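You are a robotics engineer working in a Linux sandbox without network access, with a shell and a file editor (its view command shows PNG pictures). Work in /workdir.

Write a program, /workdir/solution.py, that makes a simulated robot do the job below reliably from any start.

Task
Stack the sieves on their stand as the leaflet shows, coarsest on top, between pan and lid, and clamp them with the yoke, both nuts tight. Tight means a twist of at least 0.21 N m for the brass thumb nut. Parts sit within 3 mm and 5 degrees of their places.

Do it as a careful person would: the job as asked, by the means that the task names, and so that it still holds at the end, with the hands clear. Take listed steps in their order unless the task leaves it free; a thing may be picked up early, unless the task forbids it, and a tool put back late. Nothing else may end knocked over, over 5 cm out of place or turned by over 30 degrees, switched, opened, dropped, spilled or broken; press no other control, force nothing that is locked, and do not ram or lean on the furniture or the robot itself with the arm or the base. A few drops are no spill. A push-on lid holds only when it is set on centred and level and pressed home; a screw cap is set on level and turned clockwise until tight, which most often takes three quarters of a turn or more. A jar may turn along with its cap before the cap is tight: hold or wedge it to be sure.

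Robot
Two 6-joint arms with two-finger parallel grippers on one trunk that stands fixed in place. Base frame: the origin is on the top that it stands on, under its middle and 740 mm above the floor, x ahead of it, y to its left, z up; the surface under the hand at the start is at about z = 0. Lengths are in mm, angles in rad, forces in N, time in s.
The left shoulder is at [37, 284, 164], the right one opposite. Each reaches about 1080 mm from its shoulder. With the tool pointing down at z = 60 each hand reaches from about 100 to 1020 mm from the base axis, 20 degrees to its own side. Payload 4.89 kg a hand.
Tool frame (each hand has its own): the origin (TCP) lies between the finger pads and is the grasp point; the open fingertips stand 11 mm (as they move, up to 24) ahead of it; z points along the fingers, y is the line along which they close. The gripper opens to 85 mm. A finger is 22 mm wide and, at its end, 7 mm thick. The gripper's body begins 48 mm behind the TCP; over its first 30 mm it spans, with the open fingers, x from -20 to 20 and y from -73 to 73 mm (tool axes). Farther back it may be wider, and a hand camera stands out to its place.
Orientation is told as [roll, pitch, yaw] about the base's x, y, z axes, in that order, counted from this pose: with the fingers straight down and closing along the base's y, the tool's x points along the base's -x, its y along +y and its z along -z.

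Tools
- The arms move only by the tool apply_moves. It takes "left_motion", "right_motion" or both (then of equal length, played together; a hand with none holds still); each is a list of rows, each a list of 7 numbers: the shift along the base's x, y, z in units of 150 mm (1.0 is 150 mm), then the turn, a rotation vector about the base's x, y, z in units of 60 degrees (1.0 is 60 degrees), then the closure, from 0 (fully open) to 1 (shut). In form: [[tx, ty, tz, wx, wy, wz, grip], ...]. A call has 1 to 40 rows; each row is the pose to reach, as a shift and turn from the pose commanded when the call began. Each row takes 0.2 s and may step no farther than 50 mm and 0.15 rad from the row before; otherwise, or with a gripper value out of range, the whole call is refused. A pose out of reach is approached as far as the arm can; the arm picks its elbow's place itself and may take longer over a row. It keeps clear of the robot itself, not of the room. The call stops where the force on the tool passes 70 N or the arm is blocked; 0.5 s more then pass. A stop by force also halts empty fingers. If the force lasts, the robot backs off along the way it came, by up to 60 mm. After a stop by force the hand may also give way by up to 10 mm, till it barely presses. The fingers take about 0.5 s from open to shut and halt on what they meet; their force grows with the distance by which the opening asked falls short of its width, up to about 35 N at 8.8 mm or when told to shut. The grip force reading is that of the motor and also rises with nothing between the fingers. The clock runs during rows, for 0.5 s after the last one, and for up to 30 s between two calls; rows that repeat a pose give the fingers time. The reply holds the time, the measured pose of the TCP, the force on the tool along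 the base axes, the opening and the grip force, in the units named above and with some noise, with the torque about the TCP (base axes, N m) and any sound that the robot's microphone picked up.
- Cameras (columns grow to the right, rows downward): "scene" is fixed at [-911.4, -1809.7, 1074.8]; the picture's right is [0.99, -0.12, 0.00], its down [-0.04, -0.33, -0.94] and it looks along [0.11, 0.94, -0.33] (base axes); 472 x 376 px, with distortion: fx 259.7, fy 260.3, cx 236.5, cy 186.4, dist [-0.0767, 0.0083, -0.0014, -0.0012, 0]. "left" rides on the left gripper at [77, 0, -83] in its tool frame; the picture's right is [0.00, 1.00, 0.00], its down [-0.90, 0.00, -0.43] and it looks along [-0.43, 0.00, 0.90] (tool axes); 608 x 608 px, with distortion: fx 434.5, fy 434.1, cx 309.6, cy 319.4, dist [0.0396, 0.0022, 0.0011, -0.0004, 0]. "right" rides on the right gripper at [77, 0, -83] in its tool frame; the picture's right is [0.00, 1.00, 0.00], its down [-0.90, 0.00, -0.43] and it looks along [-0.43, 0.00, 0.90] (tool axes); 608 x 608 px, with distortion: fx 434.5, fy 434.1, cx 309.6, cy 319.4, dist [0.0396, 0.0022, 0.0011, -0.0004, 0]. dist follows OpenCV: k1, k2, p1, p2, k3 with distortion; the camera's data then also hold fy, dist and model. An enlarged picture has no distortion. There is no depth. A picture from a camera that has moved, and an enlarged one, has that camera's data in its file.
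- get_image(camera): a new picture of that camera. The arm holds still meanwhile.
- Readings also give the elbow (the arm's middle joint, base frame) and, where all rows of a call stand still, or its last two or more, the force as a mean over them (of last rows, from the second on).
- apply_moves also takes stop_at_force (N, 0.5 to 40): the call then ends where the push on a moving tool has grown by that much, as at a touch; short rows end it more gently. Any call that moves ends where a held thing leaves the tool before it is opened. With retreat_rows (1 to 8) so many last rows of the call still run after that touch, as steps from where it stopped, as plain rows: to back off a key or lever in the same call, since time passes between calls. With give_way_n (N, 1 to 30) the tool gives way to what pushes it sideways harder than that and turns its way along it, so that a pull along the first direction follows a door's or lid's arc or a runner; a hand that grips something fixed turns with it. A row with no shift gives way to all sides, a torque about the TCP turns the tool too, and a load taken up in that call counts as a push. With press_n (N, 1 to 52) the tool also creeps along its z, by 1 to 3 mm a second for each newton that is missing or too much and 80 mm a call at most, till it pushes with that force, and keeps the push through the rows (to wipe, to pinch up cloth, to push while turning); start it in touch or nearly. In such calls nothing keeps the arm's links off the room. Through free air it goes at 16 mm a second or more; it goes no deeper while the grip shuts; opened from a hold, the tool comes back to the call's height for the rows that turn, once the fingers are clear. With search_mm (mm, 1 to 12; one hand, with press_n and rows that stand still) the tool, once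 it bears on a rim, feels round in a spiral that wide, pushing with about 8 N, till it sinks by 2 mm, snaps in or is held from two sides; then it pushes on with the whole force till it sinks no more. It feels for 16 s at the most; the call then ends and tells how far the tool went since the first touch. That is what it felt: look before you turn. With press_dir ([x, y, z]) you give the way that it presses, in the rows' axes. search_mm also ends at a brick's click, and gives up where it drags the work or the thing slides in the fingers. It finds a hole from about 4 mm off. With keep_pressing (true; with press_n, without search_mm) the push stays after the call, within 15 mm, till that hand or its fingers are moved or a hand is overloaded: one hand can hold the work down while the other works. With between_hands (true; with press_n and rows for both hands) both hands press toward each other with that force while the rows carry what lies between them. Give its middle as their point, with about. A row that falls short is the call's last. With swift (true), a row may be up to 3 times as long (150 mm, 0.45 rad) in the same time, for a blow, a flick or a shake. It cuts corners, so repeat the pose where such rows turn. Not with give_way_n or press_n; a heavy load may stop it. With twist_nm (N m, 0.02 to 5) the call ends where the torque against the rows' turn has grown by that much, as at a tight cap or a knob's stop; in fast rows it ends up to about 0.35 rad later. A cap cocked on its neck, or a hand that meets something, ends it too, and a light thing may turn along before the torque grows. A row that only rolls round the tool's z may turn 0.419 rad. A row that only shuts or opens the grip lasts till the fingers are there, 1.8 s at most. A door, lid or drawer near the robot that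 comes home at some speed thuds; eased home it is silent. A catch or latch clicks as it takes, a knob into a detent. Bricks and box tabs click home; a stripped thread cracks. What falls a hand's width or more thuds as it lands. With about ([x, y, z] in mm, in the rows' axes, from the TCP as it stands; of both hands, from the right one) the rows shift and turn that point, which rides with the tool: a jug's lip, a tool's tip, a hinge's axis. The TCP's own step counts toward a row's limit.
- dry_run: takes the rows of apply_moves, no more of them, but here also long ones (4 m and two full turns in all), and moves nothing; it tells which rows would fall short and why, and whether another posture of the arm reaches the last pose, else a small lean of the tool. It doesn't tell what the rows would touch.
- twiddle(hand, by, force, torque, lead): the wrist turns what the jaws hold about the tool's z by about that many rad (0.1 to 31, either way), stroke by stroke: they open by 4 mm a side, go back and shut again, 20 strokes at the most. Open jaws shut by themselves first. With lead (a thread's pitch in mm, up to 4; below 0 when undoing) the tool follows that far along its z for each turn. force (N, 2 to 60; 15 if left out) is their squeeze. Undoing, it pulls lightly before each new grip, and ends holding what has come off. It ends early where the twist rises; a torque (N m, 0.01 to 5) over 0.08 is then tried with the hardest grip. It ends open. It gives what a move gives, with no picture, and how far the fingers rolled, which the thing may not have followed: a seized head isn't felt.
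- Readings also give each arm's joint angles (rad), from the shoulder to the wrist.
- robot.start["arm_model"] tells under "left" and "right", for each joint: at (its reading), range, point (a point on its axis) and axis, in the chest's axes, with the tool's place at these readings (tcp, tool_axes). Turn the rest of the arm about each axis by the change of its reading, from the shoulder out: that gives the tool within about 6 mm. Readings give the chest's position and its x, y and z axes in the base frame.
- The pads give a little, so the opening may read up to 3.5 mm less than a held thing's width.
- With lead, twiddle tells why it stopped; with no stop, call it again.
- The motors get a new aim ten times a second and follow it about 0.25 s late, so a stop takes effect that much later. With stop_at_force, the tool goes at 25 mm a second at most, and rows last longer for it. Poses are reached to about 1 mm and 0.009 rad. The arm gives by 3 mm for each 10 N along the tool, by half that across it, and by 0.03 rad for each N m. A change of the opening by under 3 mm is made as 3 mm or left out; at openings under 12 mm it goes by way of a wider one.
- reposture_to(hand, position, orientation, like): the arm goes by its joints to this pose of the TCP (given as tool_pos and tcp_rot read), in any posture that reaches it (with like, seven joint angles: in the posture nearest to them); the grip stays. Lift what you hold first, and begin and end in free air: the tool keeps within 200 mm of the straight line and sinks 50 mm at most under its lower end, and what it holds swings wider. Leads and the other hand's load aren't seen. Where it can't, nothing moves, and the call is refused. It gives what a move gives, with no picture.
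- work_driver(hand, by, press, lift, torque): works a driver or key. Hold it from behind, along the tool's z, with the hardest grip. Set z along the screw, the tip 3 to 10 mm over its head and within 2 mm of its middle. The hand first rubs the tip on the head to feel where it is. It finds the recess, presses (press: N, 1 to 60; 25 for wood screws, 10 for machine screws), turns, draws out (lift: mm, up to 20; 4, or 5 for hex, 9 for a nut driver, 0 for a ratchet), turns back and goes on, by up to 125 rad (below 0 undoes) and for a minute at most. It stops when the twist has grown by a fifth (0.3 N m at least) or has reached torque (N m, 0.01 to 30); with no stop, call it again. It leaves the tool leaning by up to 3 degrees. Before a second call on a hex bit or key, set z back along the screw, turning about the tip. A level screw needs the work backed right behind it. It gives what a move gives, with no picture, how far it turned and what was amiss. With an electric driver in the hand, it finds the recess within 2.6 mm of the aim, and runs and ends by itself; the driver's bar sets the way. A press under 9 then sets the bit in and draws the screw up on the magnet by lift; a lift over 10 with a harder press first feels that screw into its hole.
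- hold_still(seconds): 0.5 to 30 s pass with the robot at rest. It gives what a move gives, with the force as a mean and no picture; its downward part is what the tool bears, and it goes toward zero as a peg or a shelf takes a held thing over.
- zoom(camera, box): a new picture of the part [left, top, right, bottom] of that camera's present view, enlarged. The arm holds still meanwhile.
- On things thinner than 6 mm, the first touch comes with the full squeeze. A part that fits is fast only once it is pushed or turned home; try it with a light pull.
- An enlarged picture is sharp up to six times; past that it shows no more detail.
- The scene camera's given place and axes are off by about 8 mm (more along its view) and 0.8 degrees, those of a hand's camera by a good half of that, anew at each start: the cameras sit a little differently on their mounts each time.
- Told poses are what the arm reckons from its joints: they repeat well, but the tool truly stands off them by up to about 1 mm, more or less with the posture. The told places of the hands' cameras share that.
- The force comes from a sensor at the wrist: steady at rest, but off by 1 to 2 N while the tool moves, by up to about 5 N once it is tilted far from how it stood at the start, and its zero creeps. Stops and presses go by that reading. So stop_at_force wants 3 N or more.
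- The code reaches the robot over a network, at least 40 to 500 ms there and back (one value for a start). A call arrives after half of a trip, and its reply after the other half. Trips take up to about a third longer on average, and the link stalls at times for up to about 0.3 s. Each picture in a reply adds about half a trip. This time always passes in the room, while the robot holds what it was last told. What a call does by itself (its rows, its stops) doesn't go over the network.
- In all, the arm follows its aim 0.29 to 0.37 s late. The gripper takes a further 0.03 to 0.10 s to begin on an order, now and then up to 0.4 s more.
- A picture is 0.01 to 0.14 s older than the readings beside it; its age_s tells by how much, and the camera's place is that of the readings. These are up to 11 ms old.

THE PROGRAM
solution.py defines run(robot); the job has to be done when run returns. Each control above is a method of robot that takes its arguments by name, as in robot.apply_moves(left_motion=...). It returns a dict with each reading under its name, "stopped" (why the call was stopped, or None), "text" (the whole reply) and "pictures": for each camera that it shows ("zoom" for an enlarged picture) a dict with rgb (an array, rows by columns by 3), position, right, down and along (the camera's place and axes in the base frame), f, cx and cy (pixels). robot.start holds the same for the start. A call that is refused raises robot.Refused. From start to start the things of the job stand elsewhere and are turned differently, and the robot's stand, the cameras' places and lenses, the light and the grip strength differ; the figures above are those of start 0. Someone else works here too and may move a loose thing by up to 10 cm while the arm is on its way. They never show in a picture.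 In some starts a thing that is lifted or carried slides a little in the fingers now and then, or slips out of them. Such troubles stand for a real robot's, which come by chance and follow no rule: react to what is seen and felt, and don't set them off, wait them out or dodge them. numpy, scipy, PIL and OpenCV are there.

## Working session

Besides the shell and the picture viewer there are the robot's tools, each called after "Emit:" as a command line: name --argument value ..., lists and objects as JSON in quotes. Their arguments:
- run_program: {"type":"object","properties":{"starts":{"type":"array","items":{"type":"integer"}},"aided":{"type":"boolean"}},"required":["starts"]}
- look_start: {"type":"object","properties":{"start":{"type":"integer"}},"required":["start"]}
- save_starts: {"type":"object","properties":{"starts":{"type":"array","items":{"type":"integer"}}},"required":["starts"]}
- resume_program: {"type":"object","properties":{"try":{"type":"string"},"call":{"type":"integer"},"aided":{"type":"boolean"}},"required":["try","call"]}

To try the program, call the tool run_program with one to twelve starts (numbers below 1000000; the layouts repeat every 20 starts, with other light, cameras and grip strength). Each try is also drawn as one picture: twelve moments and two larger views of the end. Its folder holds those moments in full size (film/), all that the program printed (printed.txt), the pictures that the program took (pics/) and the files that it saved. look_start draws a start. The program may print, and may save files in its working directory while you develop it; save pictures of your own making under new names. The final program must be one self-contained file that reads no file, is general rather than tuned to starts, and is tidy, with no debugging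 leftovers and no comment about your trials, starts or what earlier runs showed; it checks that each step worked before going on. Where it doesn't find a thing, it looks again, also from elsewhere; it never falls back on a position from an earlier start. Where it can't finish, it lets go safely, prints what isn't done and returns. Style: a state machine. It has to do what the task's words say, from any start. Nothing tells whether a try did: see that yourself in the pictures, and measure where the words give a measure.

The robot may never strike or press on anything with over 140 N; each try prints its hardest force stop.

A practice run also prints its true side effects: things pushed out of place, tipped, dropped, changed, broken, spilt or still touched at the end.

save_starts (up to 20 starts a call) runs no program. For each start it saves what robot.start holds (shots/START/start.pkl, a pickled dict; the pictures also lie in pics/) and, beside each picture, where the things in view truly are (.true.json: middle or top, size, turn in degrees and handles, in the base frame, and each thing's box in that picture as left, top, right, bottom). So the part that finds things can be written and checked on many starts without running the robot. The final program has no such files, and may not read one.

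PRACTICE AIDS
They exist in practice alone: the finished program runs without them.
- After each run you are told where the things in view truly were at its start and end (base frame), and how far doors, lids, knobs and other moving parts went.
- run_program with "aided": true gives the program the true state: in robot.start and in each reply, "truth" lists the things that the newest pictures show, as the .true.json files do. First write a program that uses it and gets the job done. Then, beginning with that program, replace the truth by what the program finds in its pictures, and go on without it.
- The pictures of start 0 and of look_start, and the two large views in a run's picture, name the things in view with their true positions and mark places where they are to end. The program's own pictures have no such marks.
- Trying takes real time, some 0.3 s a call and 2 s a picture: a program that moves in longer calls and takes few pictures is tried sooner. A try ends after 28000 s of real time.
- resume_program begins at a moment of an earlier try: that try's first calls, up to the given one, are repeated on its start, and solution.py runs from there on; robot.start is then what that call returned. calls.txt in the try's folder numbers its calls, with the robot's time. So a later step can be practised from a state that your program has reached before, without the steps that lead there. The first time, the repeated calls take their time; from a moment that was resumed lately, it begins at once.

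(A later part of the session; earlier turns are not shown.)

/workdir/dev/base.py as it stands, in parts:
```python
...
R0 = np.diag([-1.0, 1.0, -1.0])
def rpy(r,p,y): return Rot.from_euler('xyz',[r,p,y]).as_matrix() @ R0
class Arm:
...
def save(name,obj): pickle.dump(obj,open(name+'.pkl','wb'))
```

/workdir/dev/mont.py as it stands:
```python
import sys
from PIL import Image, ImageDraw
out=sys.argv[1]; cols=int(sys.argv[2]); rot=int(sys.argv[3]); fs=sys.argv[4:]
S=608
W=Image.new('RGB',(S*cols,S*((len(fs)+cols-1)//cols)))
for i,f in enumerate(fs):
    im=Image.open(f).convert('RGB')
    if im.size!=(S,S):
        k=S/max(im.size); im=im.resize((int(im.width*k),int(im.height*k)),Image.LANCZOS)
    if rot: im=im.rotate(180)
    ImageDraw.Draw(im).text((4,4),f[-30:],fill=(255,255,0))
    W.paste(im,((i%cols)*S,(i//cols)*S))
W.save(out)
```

View /workdir/pics/m1.png

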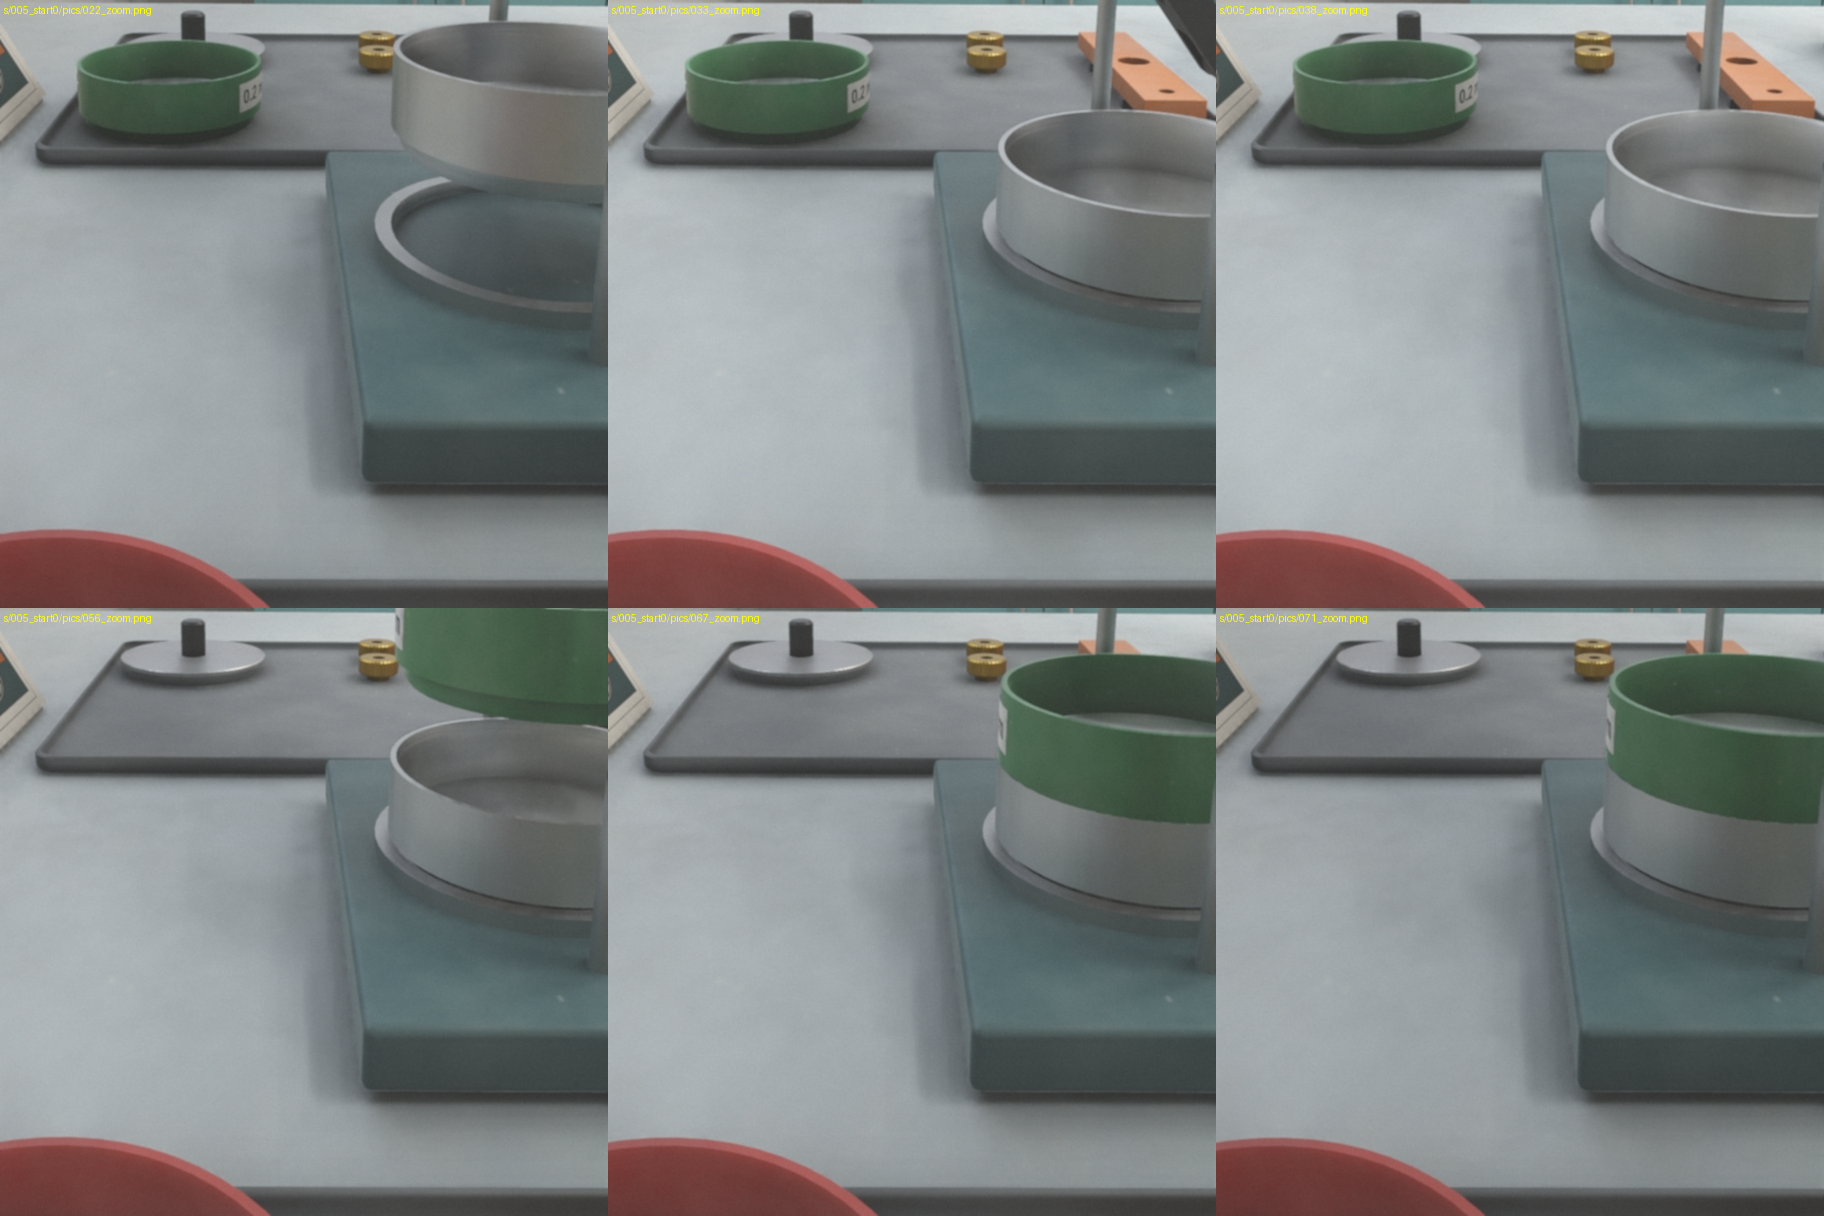

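```bash
cd /workdir; P=runs/005_start0/pics; python3 dev/mont.py pics/m1.png 3 0 $P/010_right.png $P/015_right.png $P/020_right.png $P/054_right.png $P/058_right.png $P/070_right.png
```

```text
(no output)
```

View /workdir/pics/m1.png

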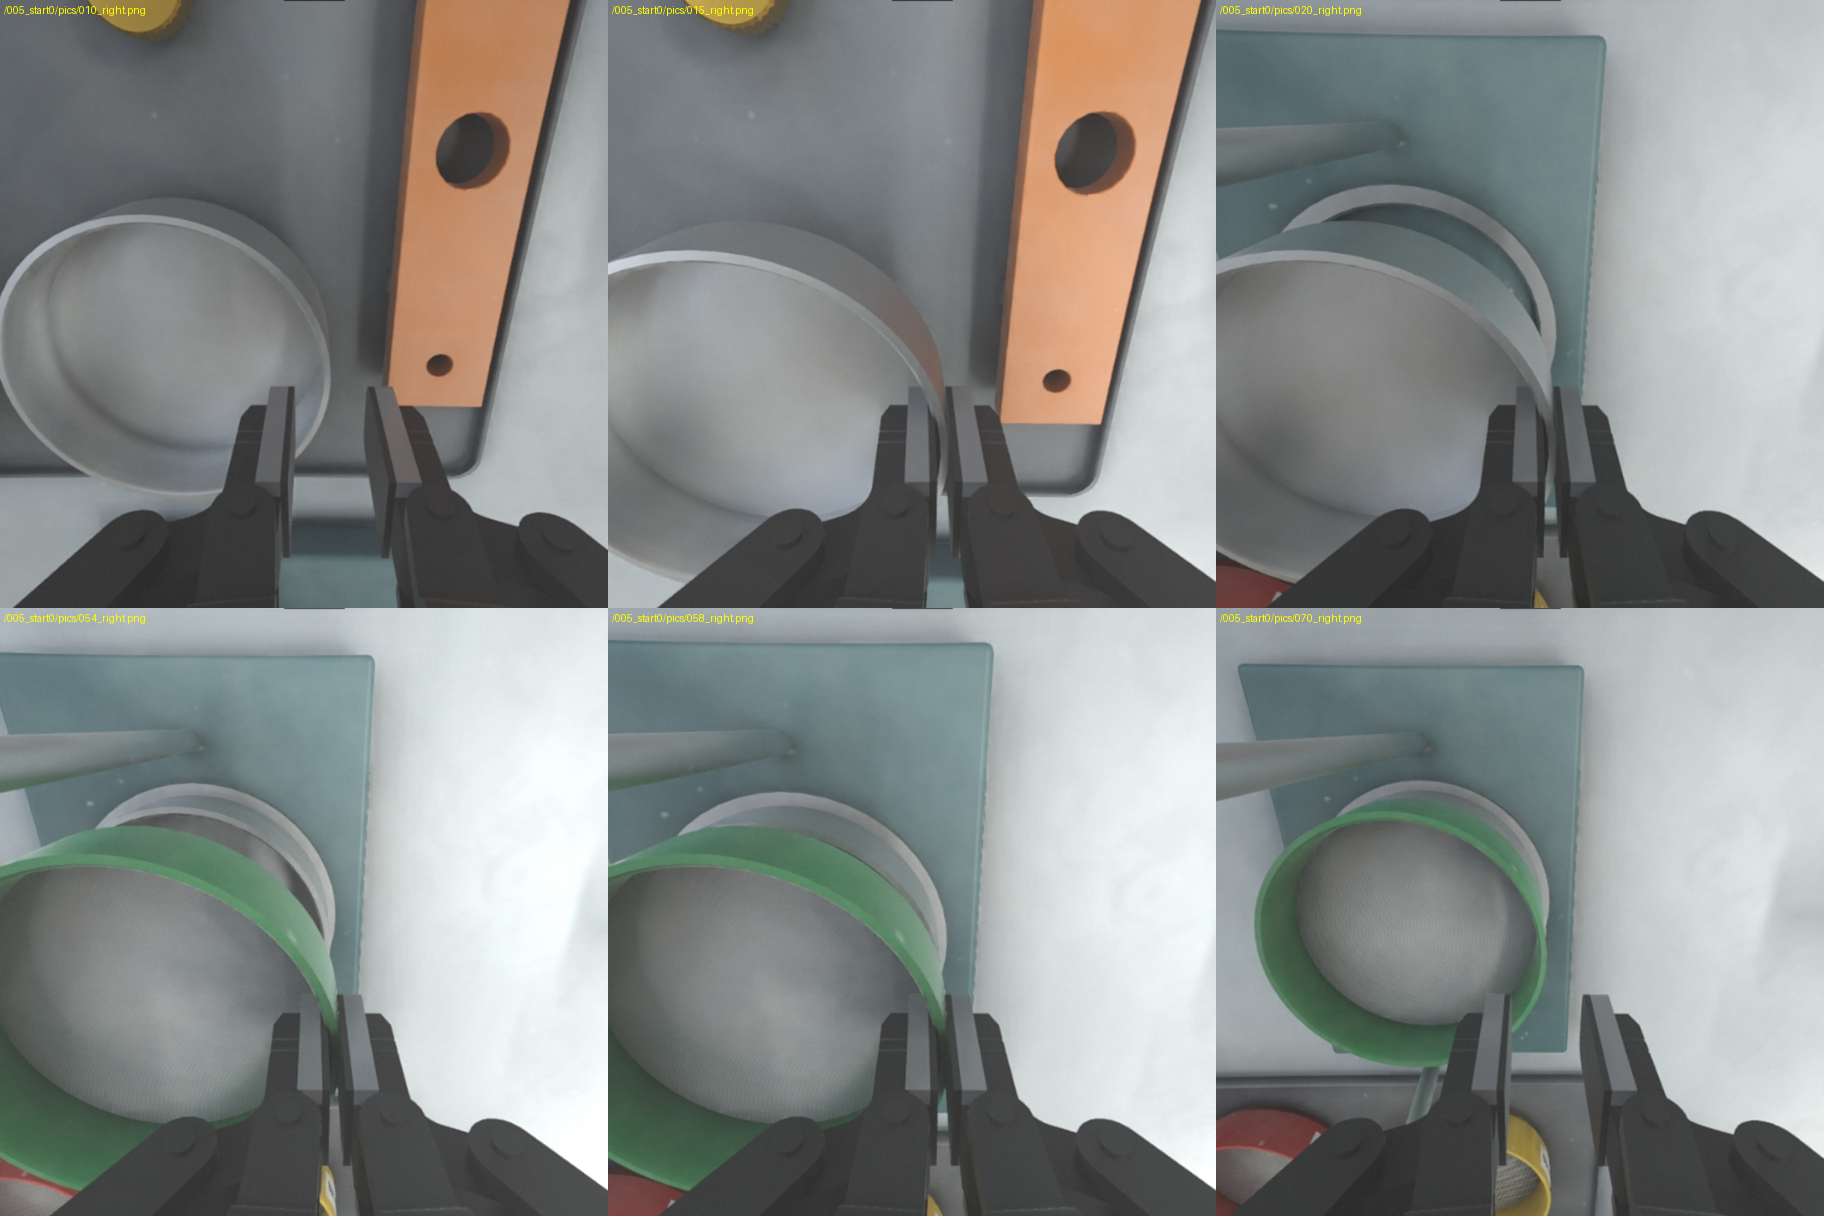

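```bash
cd /workdir; cat > dev/h.py <<'EOF'
D=np.radians
class H:
    def __init__(s,robot):
        s.robot=robot; s.L=Arm(robot,'left'); s.R=Arm(robot,'right'); s.data=[]; s.last={'left':robot.start,'right':robot.start}; s.watch=()
    def pic(s,A,box=None):
        robot=s.robot
        rep=robot.get_image(camera=A.h) if box is None else robot.zoom(camera=A.h,box=box)
        p=rep['pictures'][A.h if box is None else 'zoom']
        s.data.append(dict(hand=A.h,pic=p,pos=s.last[A.h][A.h+'_tool_pos'],rot=s.last[A.h][A.h+'_tcp_rot'],w=s.last[A.h][A.h+'_width'],truth=rep.get('truth')))
        print('   pic',len(s.data)-1,[(t['name'],t['centre'],t['yaw'],t['tilt'],t['foot_top_z']) for t in rep.get('truth',[]) if t['name'] in s.watch and t['centre'][2]>45])
        return rep
    def note(s,A,rep):
        s.last[A.h]=rep
        t=[l for l in rep['text'].split('\n') if not l.startswith(('left','right','chest','clock','stopped in row'))]
        if t: print('   TEXT',t)
        return rep
    def go(s,A,*a,**k): return s.note(A,A.go(*a,**k))
    def sync(s,A,rep):
        A.p=np.array(rep[A.h+'_tool_pos'],float); A.R=rpy(*rep[A.h+'_tcp_rot']); A.g=min(1,max(0,1-rep[A.h+'_width']/85))
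        print(A.h,'t',rep['clock'],rep[A.h+'_tool_pos'],rep[A.h+'_tcp_rot'],'F',rep[A.h+'_force'],'T',rep[A.h+'_torque'],'w',rep[A.h+'_width'],rep[A.h+'_finger_force'],rep['stopped'],[k for k in rep if not k.startswith(('left','right','chest'))])
        return s.note(A,rep)
EOF
cat dev/base.py dev/h.py > solution.py; cat >> solution.py <<'EOF'
def run(robot):
    h=H(robot); L,R,go,pic=h.L,h.R,h.go,h.pic
    S=np.array([304.05,-40.3])
    go(R,[330,-330,300])
    go(L,[400,190,300]); go(L,[400,250,300],rpy(0,0,D(-90)))
    SL=np.array([305,-40.])
    for name,c,zt in [('blue sieve',[437,303],112),('yellow sieve',[297,167],139),('red sieve',[437,167],166),('black sieve',[297,303],193)]:
        h.watch=(name,)
        go(L,[c[0]-51.5,c[1],300],rpy(0,0,D(-90)),g=0.76)
        go(L,[c[0]-51.5,c[1],80],hold=1)
        go(L,[c[0]-51.5,c[1],45],step=15,hold=1)
        go(L,g=1,hold=2)
        go(L,[c[0]-51.5,c[1],290],hold=2)
        go(L,[SL[0]-51.5,SL[1],290],hold=2)
        go(L,[SL[0]-51.5,SL[1],zt+6+14],hold=2); pic(L)
        r=go(L,[SL[0]-51.5,SL[1],zt+6-8],step=2,stop_at_force=8)
        go(L,g=0.76,hold=2)
        go(L,[SL[0]-51.5,SL[1],300],hold=2); pic(L)
    go(L,[350,200,330])
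    go(L,[340,160,300],rpy(-D(55),0,0)@Rot.from_euler('z',D(90)).as_matrix())
    h.watch=('sieve lid',)
    go(R,[460.25,-382.7,300],g=0.5); go(R,[460.25,-382.7,80],hold=1); pic(R); go(R,[460.25,-382.7,43],step=15,hold=1); go(R,g=1,hold=2)
    go(R,[460.25,-382.7,300]); pic(R); go(R,[S[0],S[1],300]); go(R,[S[0],S[1],240],hold=2); pic(R); pic(L)
    go(R,[S[0],S[1],216],step=2,stop_at_force=8); go(R,g=0.5,hold=2); go(R,[S[0],S[1],300]); pic(R)
    h.watch=('clamp yoke',)
    go(R,[233.35,-314.9,300],g=0.42); go(R,[233.35,-314.9,80],hold=1); pic(R); go(R,[233.35,-314.9,34],step=15,hold=1); go(R,g=1,hold=2); pic(R)
    go(R,[233.35,-314.9,300]); pic(R); go(R,[S[0],S[1],300]); go(R,[S[0],S[1],256],hold=2); go(R,hold=2); pic(R); pic(L); pic(L,[150,100,450,400])
    go(R,[S[0],S[1],212],step=2,stop_at_force=8); pic(R); pic(L,[150,100,450,400])
    save('data',h.data)
EOF
```

```text
(no output)
```

Emit:
resume_program --try "005_start0" --call 61 --aided true

```text
start 0: the program ran to its end; ended at 193 s after 85 calls; force stops 0; side effects: none; picture: runs/006_start0/film.png
truly, at the start (base frame, mm): sieve stand middle [305.0, -40.0, 112.0], turned -90.0 degrees; receiver pan middle [327.0, -247.0, 22.0], turned -90.0 degrees; blue sieve middle [437.0, 303.0, 22.0], turned -120.0 degrees; green sieve middle [461.0, -247.0, 22.0], turned -103.0 degrees; yellow sieve middle [297.0, 167.0, 22.0], turned -86.0 degrees; red sieve middle [437.0, 167.0, 22.0], turned -69.0 degrees; black sieve middle [297.0, 303.0, 22.0], turned -52.0 degrees; sieve lid middle [461.0, -383.0, 23.0], turned -90.0 degrees; clamp yoke middle [234.0, -315.0, 17.0], turned -90.0 degrees; sieve stack leaflet middle [647.0, -81.0, 133.0], turned -91.0 degrees; sieve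 tray middle [365.0, 235.0, 5.0], turned -90.0 degrees; sieve clamp tray middle [365.0, -315.0, 6.0], turned -90.0 degrees
truly, at the end (base frame, mm): sieve stand middle [305.0, -40.0, 112.0], turned -90.0 degrees; receiver pan middle [305.0, -40.0, 41.0], turned -90.0 degrees; blue sieve middle [304.0, -41.0, 95.0], turned -120.0 degrees; green sieve middle [304.0, -41.0, 68.0], turned -104.0 degrees; yellow sieve middle [304.0, -40.0, 122.0], turned -87.0 degrees; red sieve middle [304.0, -40.0, 149.0], turned -70.0 degrees; black sieve middle [304.0, -40.0, 176.0], turned -52.0 degrees; sieve lid middle [305.0, -40.0, 204.0], turned -90.0 degrees; clamp yoke middle [234.0, -315.0, 17.0], turned -90.0 degrees; sieve tray middle [365.0, 235.0, 5.0], turned -90.0 degrees; sieve stack leaflet middle [647.0, -81.0, 133.0], turned -91.0 degrees; sieve clamp tray middle [365.0, -315.0, 6.0], turned -90.0 degrees
truly, parts that move: card tray right outer wall turns from 90 (shut) to 0 (open) degrees: 0 at the start, 0 to 0 on the way, 0 at the end; card tray right back ear turns from 90 (shut) to 0 (open) degrees: 0 at the start, 0 to 0 on the way, 0 at the end; card tray right inner wall turns from 90 (shut) to 0 (open) degrees: 0 at the start, 0 to 0 on the way, 0 at the end
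 0.01] w 17.9 34.7 None []
   pic 9 [('sieve lid', [460.0, -383.0, 279.0], -90.0, 0, [261.0, 298.0])]
right go [304.  -40.3 300. ] -> [303.8, -39.4, 299.0] [0.0, 0.002, 1.567] F [0.0, 0.0, -0.7] T [-0.01, -0.02, 0.01] w 17.9 34.6 None []
right go [304.  -40.3 240. ] -> [304.0, -39.4, 239.4] [0.0, 0.002, 1.567] F [-0.1, 0.6, -0.4] T [-0.09, -0.03, 0.01] w 17.9 34.9 None []
   pic 10 [('sieve lid', [305.0, -40.0, 220.0], -90.0, 0, [201.0, 238.0])]
   pic 11 [('sieve lid', [305.0, -40.0, 220.0], -90.0, 0, [201.0, 238.0])]
right go [304.  -40.3 216. ] -> [304.0, -39.4, 223.3] [0.0, 0.002, 1.567] F [-0.1, 0.2, 1.2] T [-0.08, -0.01, 0.0] w 17.9 34.8 stopped in row 11 (right hand): the force on the tool changed by as much as was asked; the commanded pose now lies on the row's line, as far along as the tool got []
right go [304.  -39.4 223.3] -> [304.0, -39.4, 223.3] [0.0, 0.002, 1.567] F [0.1, 0.4, 0.6] T [-0.07, 0.01, 0.01] w 42.9 0.1 None []
right go [304.  -40.3 300. ] -> [303.6, -40.9, 300.1] [-0.002, 0.0, 1.567] F [-0.1, 0.5, -0.1] T [-0.07, -0.02, 0.0] w 42.9 0.1 None []
   pic 12 [('sieve lid', [305.0, -40.0, 204.0], -90.0, 0, [185.0, 222.0])]
right go [ 233.4 -314.9  300. ] -> [233.4, -315.2, 299.6] [-0.003, -0.005, 1.567] F [0.4, -0.1, 0.3] T [-0.01, 0.07, 0.0] w 50.2 0.1 None []
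right go [ 233.4 -314.9   80. ] -> [233.9, -315.5, 121.4] [0.0, 0.0, 1.567] F [-0.3, 0.0, 0.1] T [0.0, -0.04, 0.01] w 50.2 0.1 None []
   pic 13 []
right go [ 233.4 -314.9   34. ] -> [233.9, -315.5, 121.4] [-0.002, 0.0, 1.567] F [-0.1, 0.4, 0.1] T [-0.06, -0.02, 0.01] w 50.2 0.0 None []
right go [ 233.4 -314.9   34. ] -> [233.9, -315.5, 121.4] [-0.002, 0.0, 1.567] F [-0.2, 0.4, 0.0] T [-0.05, -0.03, 0.01] w 0.0 25.2 None []
   pic 14 []
right go [ 233.4 -314.9  300. ] -> [233.8, -315.1, 387.4] [-0.005, 0.0, 1.567] F [-0.5, 0.5, -0.3] T [-0.07, -0.05, -0.02] w 0.0 25.6 None []
   pic 15 []
right go [304.  -40.3 300. ] -> [303.5, -40.3, 387.4] [0.0, 0.007, 1.567] F [-0.3, 0.4, 0.0] T [-0.08, -0.05, 0.01] w 0.0 25.8 None []
right go [304.  -40.3 256. ] -> [303.8, -40.9, 343.3] [0.0, 0.002, 1.567] F [0.4, 0.2, 0.0] T [-0.04, 0.06, 0.03] w 0.0 26.1 None []
right go [304.  -40.3 256. ] -> [303.9, -40.9, 343.4] [0.0, 0.002, 1.567] F [0.4, 0.4, 0.4] T [-0.07, 0.05, 0.03] w 0.0 25.9 None []
   pic 16 []
   pic 17 []
   pic 18 []
right go [304.  -40.3 212. ] -> [304.3, -40.5, 299.2] [0.0, 0.002, 1.567] F [-0.3, 0.4, 0.4] T [-0.05, -0.03, 0.02] w 0.0 26.0 None []
   pic 19 []
   pic 20 []
```

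```bash
cd /workdir; cat dev/base.py dev/h.py > solution.py; cat >> solution.py <<'EOF'
def run(robot):
    h=H(robot); L,R,go,pic=h.L,h.R,h.go,h.pic
    def dry(A,pts):
        rows=[]
        for p,Rm in pts:
            d=np.array(p,float)-A.p; w=Rot.from_matrix(Rm@A.R.T).as_rotvec()
            rows.append([float(x) for x in list(d/150)+list(w/np.radians(60))+[0.4]])
        try: r=robot.dry_run(**{A.h+'_motion':rows}); print(A.h,pts[-1][0],np.round(np.degrees(Rot.from_matrix(pts[-1][1]@R0).as_euler('xyz'))),r['text'].replace('\n',' | '), [k for k in r])
        except robot.Refused as e: print('ref',e)
    go(R,[400,-330,330],rpy(0,0,0)); go(L,[400,330,330],rpy(0,0,0))
    for y in (90,-90):
        for p in ([233,-315],[184,-265],[233,-333],[260,-315],[233,-270],[300,-420]):
            dry(R,[(p+[300],rpy(0,0,D(y))),(p+[150],rpy(0,0,D(y))),(p+[34],rpy(0,0,D(y)))])
    for pit in (15,30):
        p=[233,-315]; dry(R,[(p+[300],rpy(0,0,D(90))),(p+[150],rpy(D(-pit),0,0)@R0@rpy(0,0,D(90))),(p+[34],rpy(D(-pit),0,0)@R0@rpy(0,0,D(90)))])
    go(R,[600,-500,400])
    for y in (90,-90):
        for p in ([233,-315],[184,-265],[233,-420],[461,-438],[325,-470]):
            dry(L,[(p+[330],rpy(0,0,D(y))),(p+[150],rpy(0,0,D(y))),(p+[34],rpy(0,0,D(y)))])
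EOF
```

```text
(no output)
```

Emit:
resume_program --try "005_start0" --call 2 --aided true

```text
start 0: the program ran to its end; ended at 9 s after 27 calls; force stops 0; side effects: none; picture: runs/007_start0/film.png
truly, at the start (base frame, mm): sieve stand middle [305.0, -40.0, 112.0], turned -90.0 degrees; receiver pan middle [327.0, -247.0, 22.0], turned -90.0 degrees; blue sieve middle [437.0, 303.0, 22.0], turned -120.0 degrees; green sieve middle [461.0, -247.0, 22.0], turned -103.0 degrees; yellow sieve middle [297.0, 167.0, 22.0], turned -86.0 degrees; red sieve middle [437.0, 167.0, 22.0], turned -69.0 degrees; black sieve middle [297.0, 303.0, 22.0], turned -52.0 degrees; sieve lid middle [461.0, -383.0, 23.0], turned -90.0 degrees; clamp yoke middle [234.0, -315.0, 17.0], turned -90.0 degrees; sieve stack leaflet middle [647.0, -81.0, 133.0], turned -91.0 degrees; sieve tray middle [365.0, 235.0, 5.0], turned -90.0 degrees; sieve clamp tray middle [365.0, -315.0, 6.0], turned -90.0 degrees
truly, at the end (base frame, mm): sieve stand middle [305.0, -40.0, 112.0], turned -90.0 degrees; receiver pan middle [327.0, -247.0, 22.0], turned -90.0 degrees; blue sieve middle [437.0, 303.0, 22.0], turned -120.0 degrees; green sieve middle [461.0, -247.0, 22.0], turned -103.0 degrees; yellow sieve middle [297.0, 167.0, 22.0], turned -86.0 degrees; red sieve middle [437.0, 167.0, 22.0], turned -69.0 degrees; black sieve middle [297.0, 303.0, 22.0], turned -52.0 degrees; sieve lid middle [461.0, -383.0, 23.0], turned -90.0 degrees; clamp yoke middle [234.0, -315.0, 17.0], turned -90.0 degrees; sieve tray middle [365.0, 235.0, 5.0], turned -90.0 degrees
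out the base axes) ['stopped', 'text', 'left hand would fall short', 'truth', 'pictures']
left [461, -438, 34] [ 0.  0. 90.] left hand would fall short: row 1, 2, 3 (row 1: joint 3 at its end (1 is at the shoulder); short by 138.0 mm and 0.279 rad; no clear posture reaches the last pose from here; it does with the tool turned by [-0.367, -0.367, 0.0] rad about the base axes) ['stopped', 'text', 'left hand would fall short', 'truth', 'pictures']
left [325, -470, 34] [ 0.  0. 90.] left hand would fall short: row 1, 2, 3 (row 1: joint 3 at its end (1 is at the shoulder); short by 119.0 mm and 0.244 rad; no clear posture reaches the last pose from here; it does with the tool turned by [-0.524, 0.0, 0.0] rad about the base axes) ['stopped', 'text', 'left hand would fall short', 'truth', 'pictures']
left [233, -315, 34] [  0.   0. -90.] left hand would fall short: row 1, 2, 3 (row 1: the arm would meet the other arm; short by 106.0 mm and 0.244 rad; no clear posture reaches the last pose from here; it does with the tool turned by [0.0, 0.524, 0.0] rad about the base axes) ['stopped', 'text', 'left hand would fall short', 'truth', 'pictures']
left [184, -265, 34] [  0.   0. -90.] left hand would fall short: row 1, 2, 3 (row 1: the arm would meet the other arm; short by 96.0 mm and 0.244 rad; no clear posture reaches the last pose from here) ['stopped', 'text', 'left hand would fall short', 'truth', 'pictures']
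left [233, -420, 34] [  0.   0. -90.] left hand would fall short: row 1, 2, 3 (row 1: the arm would meet the other arm; short by 186.0 mm and 0.384 rad; no clear posture reaches the last pose from here; it does with the tool turned by [-0.192, 0.192, 0.0] rad about the base axes) ['stopped', 'text', 'left hand would fall short', 'truth', 'pictures']
left [461, -438, 34] [  0.   0. -90.] left hand would fall short: row 1, 2, 3 (row 1: joint 3 at its end (1 is at the shoulder); short by 138.0 mm and 0.279 rad; no clear posture reaches the last pose from here; it does with the tool turned by [-0.367, -0.367, 0.0] rad about the base axes) ['stopped', 'text', 'left hand would fall short', 'truth', 'pictures']
left [325, -470, 34] [  0.   0. -90.] left hand would fall short: row 1, 2, 3 (row 1: joint 3 at its end (1 is at the shoulder); short by 118.0 mm and 0.227 rad; no clear posture reaches the last pose from here; it does with the tool turned by [-0.524, 0.0, 0.0] rad about the base axes) ['stopped', 'text', 'left hand would fall short', 'truth', 'pictures']
```

```bash
cd /workdir; cut -c1-520 runs/007_start0/printed.txt
```

```text
right go [ 400. -330.  330.] -> [399.6, -329.9, 329.0] [0.002, 0.0, 0.0] F [0.0, 0.3, 0.0] T [-0.03, 0.01, 0.01] w 85.1 0.2 None []
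left go [400. 330. 330.] -> [400.5, 330.1, 330.1] [-0.004, -0.003, 0.0] F [-0.4, -0.6, -0.1] T [0.1, -0.04, 0.0] w 85.1 0.0 None []
right [233, -315, 34] [ 0.  0. 90.] right hand would fall short: row 2, 3 (row 2: the arm would meet the robot's body; short by 19.0 mm and 0.0 rad; no clear posture reaches the last pose from here; it does with the tool turned by [-0.192, -0.192, 0.0] rad about the base axes) ['stopped', 'text', 'right hand would fall short', 'truth', 'pictures']
right [184, -265, 34] [ 0.  0. 90.] right hand would fall short: row 2, 3 (row 2: the arm would meet the robot's body; short by 25.0 mm and 0.0 rad; no clear posture reaches the last pose from here; it does with the tool turned by [0.0, -0.262, 0.0] rad about the base axes) ['stopped', 'text', 'right hand would fall short', 'truth', 'pictures']
right [233, -333, 34] [ 0.  0. 90.] right hand would fall short: row 2, 3 (row 2: the arm would meet the robot's body; short by 41.0 mm and 0.0 rad; no clear posture reaches the last pose from here; it does with the tool turned by [-0.192, -0.192, 0.0] rad about the base axes) ['stopped', 'text', 'right hand would fall short', 'truth', 'pictures']
right [260, -315, 34] [ 0.  0. 90.] right hand would fall short: row 3 (row 3: the arm would meet the robot's body; short by 19.0 mm and 0.0 rad; no clear posture reaches the last pose from here; it does with the tool turned by [0.0, -0.262, 0.0] rad about the base axes) ['stopped', 'text', 'right hand would fall short', 'truth', 'pictures']
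right [233, -270, 34] [ 0.  0. 90.] right hand would fall short: row 3 (row 3: the arm would meet the robot's body; short by 17.0 mm and 0.0 rad; no clear posture reaches the last pose from here; it does with the tool turned by [0.0, -0.262, 0.0] rad about the base axes) ['stopped', 'text', 'right hand would fall short', 'truth', 'pictures']
right [300, -420, 34] [ 0.  0. 90.] right hand would fall short: row 3 (row 3: the arm would meet the robot's body; short by 6.0 mm and 0.0 rad; no clear posture reaches the last pose from here; it does with the tool turned by [0.0, -0.262, 0.0] rad about the base axes) ['stopped', 'text', 'right hand would fall short', 'truth', 'pictures']
right [233, -315, 34] [  0.   0. -90.] right hand would fall short: row 2, 3 (row 2: the arm would meet the robot's body; short by 19.0 mm and 0.0 rad; no clear posture reaches the last pose from here; it does with the tool turned by [0.0, 0.262, 0.0] rad about the base axes) ['stopped', 'text', 'right hand would fall short', 'truth', 'pictures']
right [184, -265, 34] [  0.   0. -90.] right hand would fall short: row 2, 3 (row 2: the arm would meet the robot's body; short by 27.0 mm and 0.0 rad; no clear posture reaches the last pose from here; it does with the tool turned by [0.0, 0.262, 0.0] rad about the base axes) ['stopped', 'text', 'right hand would fall short', 'truth', 'pictures']
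right [233, -333, 34] [  0.   0. -90.] right hand would fall short: row 2, 3 (row 2: the arm would meet the robot's body; short by 42.0 mm and 0.0 rad; no clear posture reaches the last pose from here; it does with the tool turned by [0.0, 0.262, 0.0] rad about the base axes) ['stopped', 'text', 'right hand would fall short', 'truth', 'pictures']
right [260, -315, 34] [  0.   0. -90.] right hand would fall short: row 3 (row 3: the arm would meet the robot's body; short by 19.0 mm and 0.0 rad; no clear posture reaches the last pose from here; it does with the tool turned by [0.0, 0.262, 0.0] rad about the base axes) ['stopped', 'text', 'right hand would fall short', 'truth', 'pictures']
right [233, -270, 34] [  0.   0. -90.] right hand would fall short: row 3 (row 3: the arm would meet the robot's body; short by 17.0 mm and 0.0 rad; no clear posture reaches the last pose from here; it does with the tool turned by [0.0, 0.262, 0.0] rad about the base axes) ['stopped', 'text', 'right hand would fall short', 'truth', 'pictures']
right [300, -420, 34] [  0.   0. -90.] right hand would fall short: row 3 (row 3: the arm would meet the robot's body; short by 5.0 mm and 0.0 rad; no clear posture reaches the last pose from here; it does with the tool turned by [0.0, 0.262, 0.0] rad about the base axes) ['stopped', 'text', 'right hand would fall short', 'truth', 'pictures']
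right [233, -315, 34] [-0. 15. 90.] right hand would fall short: row 3 (row 3: the arm would meet the robot's body; short by 7.0 mm and 0.0 rad; no clear posture reaches the last pose from here; it does with the tool turned by [0.0, -0.244, 0.07] rad about the base axes) ['stopped', 'text', 'right hand would fall short', 'truth', 'pictures']
right [233, -315, 34] [-0. 30. 90.] every row is in reach ['stopped', 'text', 'every row is in reach', 'truth', 'pictures']
right go [ 600. -500.  400.] -> [600.0, -500.1, 399.0] [0.004, 0.004, 0.0] F [0.0, 0.7, -0.2] T [-0.12, 0.0, 0.0] w 85.1 0.1 None []
left [233, -315, 34] [ 0.  0. 90.] left hand would fall short: row 1, 2, 3 (row 1: the arm would meet the other arm; short by 106.0 mm and 0.244 rad; no clear posture reaches the last pose from here; it does with the tool turned by [-0.367, 0.367, 0.0] rad about the base axes) ['stopped', 'text', 'left hand would fall short', 'truth', 'pictures']
left [184, -265, 34] [ 0.  0. 90.] left hand would fall short: row 1, 2, 3 (row 1: the arm would meet the other arm; short by 96.0 mm and 0.244 rad; no clear posture reaches the last pose from here) ['stopped', 'text', 'left hand would fall short', 'truth', 'pictures']
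left [233, -420, 34] [ 0.  0. 90.] left hand would fall short: row 1, 2, 3 (row 1: the arm would meet the other arm; short by 186.0 mm and 0.384 rad; no clear posture reaches the last pose from here; it does with the tool turned by [-0.192, 0.192, 0.0] rad about the base axes) ['stopped', 'text', 'left hand would fall short', 'truth', 'pictures']
left [461, -438, 34] [ 0.  0. 90.] left hand would fall short: row 1, 2, 3 (row 1: joint 3 at its end (1 is at the shoulder); short by 138.0 mm and 0.279 rad; no clear posture reaches the last pose from here; it does with the tool turned by [-0.367, -0.367, 0.0] rad about the base axes) ['stopped', 'text', 'left hand would fall short', 'truth', 'pictures']
left [325, -470, 34] [ 0.  0. 90.] left hand would fall short: row 1, 2, 3 (row 1: joint 3 at its end (1 is at the shoulder); short by 119.0 mm and 0.244 rad; no clear posture reaches the last pose from here; it does with the tool turned by [-0.524, 0.0, 0.0] rad about the base axes) ['stopped', 'text', 'left hand would fall short', 'truth', 'pictures']
left [233, -315, 34] [  0.   0. -90.] left hand would fall short: row 1, 2, 3 (row 1: the arm would meet the other arm; short by 106.0 mm and 0.244 rad; no clear posture reaches the last pose from here; it does with the tool turned by [0.0, 0.524, 0.0] rad about the base axes) ['stopped', 'text', 'left hand would fall short', 'truth', 'pictures']
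left [184, -265, 34] [  0.   0. -90.] left hand would fall short: row 1, 2, 3 (row 1: the arm would meet the other arm; short by 96.0 mm and 0.244 rad; no clear posture reaches the last pose from here) ['stopped', 'text', 'left hand would fall short', 'truth', 'pictures']
left [233, -420, 34] [  0.   0. -90.] left hand would fall short: row 1, 2, 3 (row 1: the arm would meet the other arm; short by 186.0 mm and 0.384 rad; no clear posture reaches the last pose from here; it does with the tool turned by [-0.192, 0.192, 0.0] rad about the base axes) ['stopped', 'text', 'left hand would fall short', 'truth', 'pictures']
left [461, -438, 34] [  0.   0. -90.] left hand would fall short: row 1, 2, 3 (row 1: joint 3 at its end (1 is at the shoulder); short by 138.0 mm and 0.279 rad; no clear posture reaches the last pose from here; it does with the tool turned by [-0.367, -0.367, 0.0] rad about the base axes) ['stopped', 'text', 'left hand would fall short', 'truth', 'pictures']
left [325, -470, 34] [  0.   0. -90.] left hand would fall short: row 1, 2, 3 (row 1: joint 3 at its end (1 is at the shoulder); short by 118.0 mm and 0.227 rad; no clear posture reaches the last pose from here; it does with the tool turned by [-0.524, 0.0, 0.0] rad about the base axes) ['stopped', 'text', 'left hand would fall short', 'truth', 'pictures']
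```

```bash
cd /workdir; cat dev/base.py dev/h.py > solution.py; cat >> solution.py <<'EOF'
def run(robot):
    h=H(robot); L,R,go,pic=h.L,h.R,h.go,h.pic
    def dry(A,pts):
        rows=[]
        for p,Rm in pts:
            d=np.array(p,float)-A.p; w=Rot.from_matrix(Rm@A.R.T).as_rotvec()
            rows.append([float(x) for x in list(d/150)+list(w/np.radians(60))+[0.4]])
        r=robot.dry_run(**{A.h+'_motion':rows}); return 'every row is in reach' in r
    go(R,[400,-330,330],rpy(0,0,D(90))); go(L,[400,330,330],rpy(0,0,0))
    for p in ([233,-315],[184,-265],[231,-333],[231,-303],[184,-235],[236,-263],[231,-370],[200,-333]):
        for lean in (0,10,15,20,25,30,35,40,45):
            Rm=Rot.from_euler('x',D(-lean)).as_matrix()@rpy(0,0,D(90))
            if dry(R,[(p+[250],Rm),(p+[120],Rm),(p+[28],Rm)]): break
        else: lean=None
        print('yoke',p,lean)
    for az in (0,20,40):
      for yaw in (0,90,-90):
        for r in range(200,300,10):
            p=[60+r*np.cos(D(az)),-420+r*np.sin(D(az))]; Rm=rpy(0,0,D(az+yaw))
            if dry(R,[(p+[250],Rm),(p+[120],Rm),(p+[28],Rm)]): break
        print('vertical az',az,'yaw',yaw,'r',r)
    for r in (160,180,200,220):
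        for yaw in (0,180):
          for lean in (0,5,10,15,20,25,30,35,40,45):
            p=[60+r*np.cos(D(15)),-420+r*np.sin(D(15))]; Rm=Rot.from_euler('z',D(15)).as_matrix()@Rot.from_euler('y',D(lean)).as_matrix()@rpy(0,0,D(yaw*0.9))
            if dry(R,[(p+[250],Rm),(p+[120],Rm),(p+[28],Rm)]): break
          print('radial lean r',r,yaw,lean)
EOF
```

```text
(no output)
```

Emit:
resume_program --try "005_start0" --call 2

```text
start 0: the program ran to its end; ended at 14 s after 146 calls; force stops 0; side effects: none; picture: runs/008_start0/film.png
truly, at the start (base frame, mm): sieve stand middle [305.0, -40.0, 112.0], turned -90.0 degrees; receiver pan middle [327.0, -247.0, 22.0], turned -90.0 degrees; blue sieve middle [437.0, 303.0, 22.0], turned -120.0 degrees; green sieve middle [461.0, -247.0, 22.0], turned -103.0 degrees; yellow sieve middle [297.0, 167.0, 22.0], turned -86.0 degrees; red sieve middle [437.0, 167.0, 22.0], turned -69.0 degrees; black sieve middle [297.0, 303.0, 22.0], turned -52.0 degrees; sieve lid middle [461.0, -383.0, 23.0], turned -90.0 degrees; clamp yoke middle [234.0, -315.0, 17.0], turned -90.0 degrees; sieve stack leaflet middle [647.0, -81.0, 133.0], turned -91.0 degrees; sieve tray middle [365.0, 235.0, 5.0], turned -90.0 degrees; sieve clamp tray middle [365.0, -315.0, 6.0], turned -90.0 degrees
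truly, at the end (base frame, mm): sieve stand middle [305.0, -40.0, 112.0], turned -90.0 degrees; receiver pan middle [327.0, -247.0, 22.0], turned -90.0 degrees; blue sieve middle [437.0, 303.0, 22.0], turned -120.0 degrees; green sieve middle [461.0, -247.0, 22.0], turned -103.0 degrees; yellow sieve middle [297.0, 167.0, 22.0], turned -86.0 degrees; red sieve middle [437.0, 167.0, 22.0], turned -69.0 degrees; black sieve middle [297.0, 303.0, 22.0], turned -52.0 degrees; sieve lid middle [461.0, -383.0, 23.0], turned -90.0 degrees; clamp yoke middle [234.0, -315.0, 17.0], turned -90.0 degrees; brass thumb nut middle [327.0, -357.0, 12.0], turned 90.0 degrees; brass thumb nut middle [323.0, -408.0, 12.0], turned 80.0 degrees; sieve clamp tray middle [365.0, -315.0, 6.0], turned -90.0 degrees; sieve tray middle [365.0, 235.0, 5.0], turned -90.0 degrees; sieve stack leaflet middle [647.0, -81.0, 133.0], turned -91.0 degrees
right go [ 400. -330.  330.] -> [399.5, -329.7, 328.5] [-0.002, 0.003, 1.576] F [0.0, 0.3, 0.4] T [-0.05, 0.02, 0.01] w 85.1 0.1 None []
left go [400. 330. 330.] -> [400.5, 330.6, 330.2] [-0.003, -0.004, 0.0] F [0.0, -0.6, -0.5] T [0.08, 0.0, 0.01] w 85.1 0.0 None []
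yoke [233, -315] 20
yoke [184, -265] 15
yoke [231, -333] 25
yoke [231, -303] 20
yoke [184, -235] 10
yoke [236, -263] 10
yoke [231, -370] 40
yoke [200, -333] 35
vertical az 0 yaw 0 r 250
vertical az 0 yaw 90 r 250
vertical az 0 yaw -90 r 250
vertical az 20 yaw 0 r 250
vertical az 20 yaw 90 r 250
vertical az 20 yaw -90 r 250
vertical az 40 yaw 0 r 250
vertical az 40 yaw 90 r 250
vertical az 40 yaw -90 r 250
radial lean r 160 0 20
radial lean r 160 180 45
radial lean r 180 0 15
radial lean r 180 180 45
radial lean r 200 0 10
radial lean r 200 180 45
radial lean r 220 0 10
radial lean r 220 180 45
```

```bash
cd /workdir; sed -n '118,135p' runs/006_start0/calls.txt
```

```text
118 161.6 s apply_moves
119 163.1 s apply_moves
120 164.9 s apply_moves
121 164.9 s get_image
122 167.6 s apply_moves
123 169.0 s apply_moves
124 169.1 s get_image
125 169.2 s get_image
126 172.0 s apply_moves
127 173.4 s apply_moves
128 174.5 s apply_moves
129 174.5 s get_image
130 176.6 s apply_moves
131 178.3 s apply_moves
132 178.3 s get_image
133 179.2 s apply_moves
134 180.9 s apply_moves
135 180.9 s get_image
```

```bash
cd /workdir; cat dev/base.py dev/h.py > solution.py; cat >> solution.py <<'EOF'
def run(robot):
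    h=H(robot); L,R,go,pic=h.L,h.R,h.go,h.pic
    S=np.array([304.05,-40.3])
    h.watch=('clamp yoke','brass thumb nut')
    Rm=Rot.from_euler('x',D(-25)).as_matrix()@rpy(0,0,D(90))
    go(L,[300,110,265],rpy(-D(60),0,0)@Rot.from_euler('z',D(90)).as_matrix())
    go(R,[240,-310,300],Rm,g=0.42); go(R,[233.35,-310,90],hold=1); pic(R); go(R,[233.35,-310,37.5],step=15,hold=1); go(R,g=1,hold=2); pic(R)
    go(R,[233.35,-310,300]); pic(R); go(R,[S[0],S[1]+4.9,300]); go(R,[S[0],S[1]+4.9,262],hold=2); go(R,hold=2); pic(R); pic(L); pic(L,[200,50,500,350])
    go(R,[S[0],S[1]+4.9,215],step=2,stop_at_force=8); pic(R); pic(L,[200,50,500,350])
    save('data',h.data)
EOF
```

```text
(no output)
```

Emit:
resume_program --try "006_start0" --call 129 --aided true

```text
start 0: the program ran to its end; ended at 195 s after 18 calls; force stops 0; side effects: sv yoke is still touched; picture: runs/009_start0/film.png
truly, at the start (base frame, mm): sieve stand middle [305.0, -40.0, 112.0], turned -90.0 degrees; receiver pan middle [327.0, -247.0, 22.0], turned -90.0 degrees; blue sieve middle [437.0, 303.0, 22.0], turned -120.0 degrees; green sieve middle [461.0, -247.0, 22.0], turned -103.0 degrees; yellow sieve middle [297.0, 167.0, 22.0], turned -86.0 degrees; red sieve middle [437.0, 167.0, 22.0], turned -69.0 degrees; black sieve middle [297.0, 303.0, 22.0], turned -52.0 degrees; sieve lid middle [461.0, -383.0, 23.0], turned -90.0 degrees; clamp yoke middle [234.0, -315.0, 17.0], turned -90.0 degrees; sieve stack leaflet middle [647.0, -81.0, 133.0], turned -91.0 degrees; sieve tray middle [365.0, 235.0, 5.0], turned -90.0 degrees; sieve clamp tray middle [365.0, -315.0, 6.0], turned -90.0 degrees
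truly, at the end (base frame, mm): sieve stand middle [305.0, -40.0, 112.0], turned -90.0 degrees; receiver pan middle [305.0, -40.0, 41.0], turned -90.0 degrees; blue sieve middle [304.0, -41.0, 95.0], turned -120.0 degrees; green sieve middle [304.0, -41.0, 68.0], turned -104.0 degrees; yellow sieve middle [304.0, -40.0, 122.0], turned -87.0 degrees; red sieve middle [304.0, -40.0, 149.0], turned -70.0 degrees; black sieve middle [304.0, -40.0, 176.0], turned -52.0 degrees; sieve lid middle [305.0, -40.0, 204.0], turned -90.0 degrees; clamp yoke middle [305.0, -40.0, 202.0], turned -90.0 degrees; sieve tray middle [365.0, 235.0, 5.0], turned -90.0 degrees; sieve clamp tray middle [365.0, -315.0, 6.0], turned -90.0 degrees; sieve stack leaflet middle [647.0, -81.0, 133.0], turned -91.0 degrees
truly, parts that move: card tray right outer wall turns from 90 (shut) to 0 (open) degrees: 0 at the start, 0 to 0 on the way, 0 at the end; card tray right back ear turns from 90 (shut) to 0 (open) degrees: 0 at the start, 0 to 0 on the way, 0 at the end; card tray right inner wall turns from 90 (shut) to 0 (open) degrees: 0 at the start, 0 to 0 on the way, 0 at the end
left go [300. 110. 265.] -> [299.8, 110.4, 265.3] [-0.005, -1.043, -1.567] F [2.0, -0.8, 1.6] T [0.38, 0.1, -0.19] w 20.1 0.1 None []
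right go [ 240. -310.  300.] -> [239.8, -309.6, 300.2] [0.003, 0.431, 1.571] F [0.7, 1.3, -0.6] T [-0.23, 0.12, -0.04] w 50.2 0.0 None []
right go [ 233.4 -310.    90. ] -> [233.1, -309.9, 90.4] [0.005, 0.436, 1.571] F [0.8, 0.9, -0.6] T [-0.18, 0.12, -0.05] w 50.2 0.0 None []
   pic 0 []
right go [ 233.4 -310.    37.5] -> [233.9, -310.0, 37.3] [0.003, 0.436, 1.571] F [1.1, 0.9, -0.6] T [-0.18, 0.16, -0.05] w 50.2 0.0 None []
right go [ 233.4 -310.    37.5] -> [234.0, -310.0, 37.3] [0.005, 0.435, 1.571] F [1.3, 1.1, -0.7] T [-0.26, 0.13, -0.01] w 36.1 34.5 None []
   pic 1 []
right go [ 233.4 -310.   300. ] -> [233.2, -309.7, 299.5] [0.005, 0.435, 1.571] F [1.1, 0.6, -3.0] T [-0.15, 0.16, -0.07] w 36.1 34.6 None []
   pic 2 [('clamp yoke', [233.0, -315.0, 279.0], -90.0, 0, [273.0, 285.0])]
right go [304.  -35.4 300. ] -> [303.7, -34.7, 300.0] [0.005, 0.436, 1.571] F [0.7, 0.5, -2.8] T [-0.12, 0.11, -0.05] w 36.1 35.4 None []
right go [304.  -35.4 262. ] -> [304.2, -35.5, 261.9] [0.005, 0.436, 1.571] F [1.1, 1.0, -2.3] T [-0.17, 0.16, -0.06] w 36.1 35.0 None []
right go [304.  -35.4 262. ] -> [304.2, -35.6, 261.9] [0.005, 0.436, 1.571] F [1.2, 1.1, -2.4] T [-0.18, 0.17, -0.07] w 36.1 34.9 None []
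   pic 3 [('clamp yoke', [305.0, -40.0, 242.0], -90.0, 0, [235.0, 248.0])]
   pic 4 [('clamp yoke', [305.0, -40.0, 242.0], -90.0, 0, [235.0, 248.0])]
   pic 5 [('clamp yoke', [305.0, -40.0, 242.0], -90.0, 0, [235.0, 248.0])]
right go [304.  -35.4 215. ] -> [304.4, -35.6, 222.1] [0.005, 0.436, 1.571] F [1.0, 0.8, -1.6] T [-0.17, 0.16, -0.05] w 36.1 35.2 stopped in row 24 (right hand): the force on the tool changed by as much as was asked; the commanded pose now lies on the row's line, as far along as the tool got []
   pic 6 [('clamp yoke', [305.0, -40.0, 202.0], -90.0, 0, [196.0, 208.0])]
   pic 7 [('clamp yoke', [305.0, -40.0, 202.0], -90.0, 0, [196.0, 208.0])]
```

```bash
cd /workdir; P=runs/009_start0/pics; ls $P | grep png | tr '\n' ' '; python3 dev/mont.py pics/m1.png 4 0 $(ls $P/*.png | tail -8)
```

```text
157_right.png 161_right.png 165_right.png 167_right.png 171_right.png 172_left.png 173_zoom.png 176_right.png 177_zoom.png 
```

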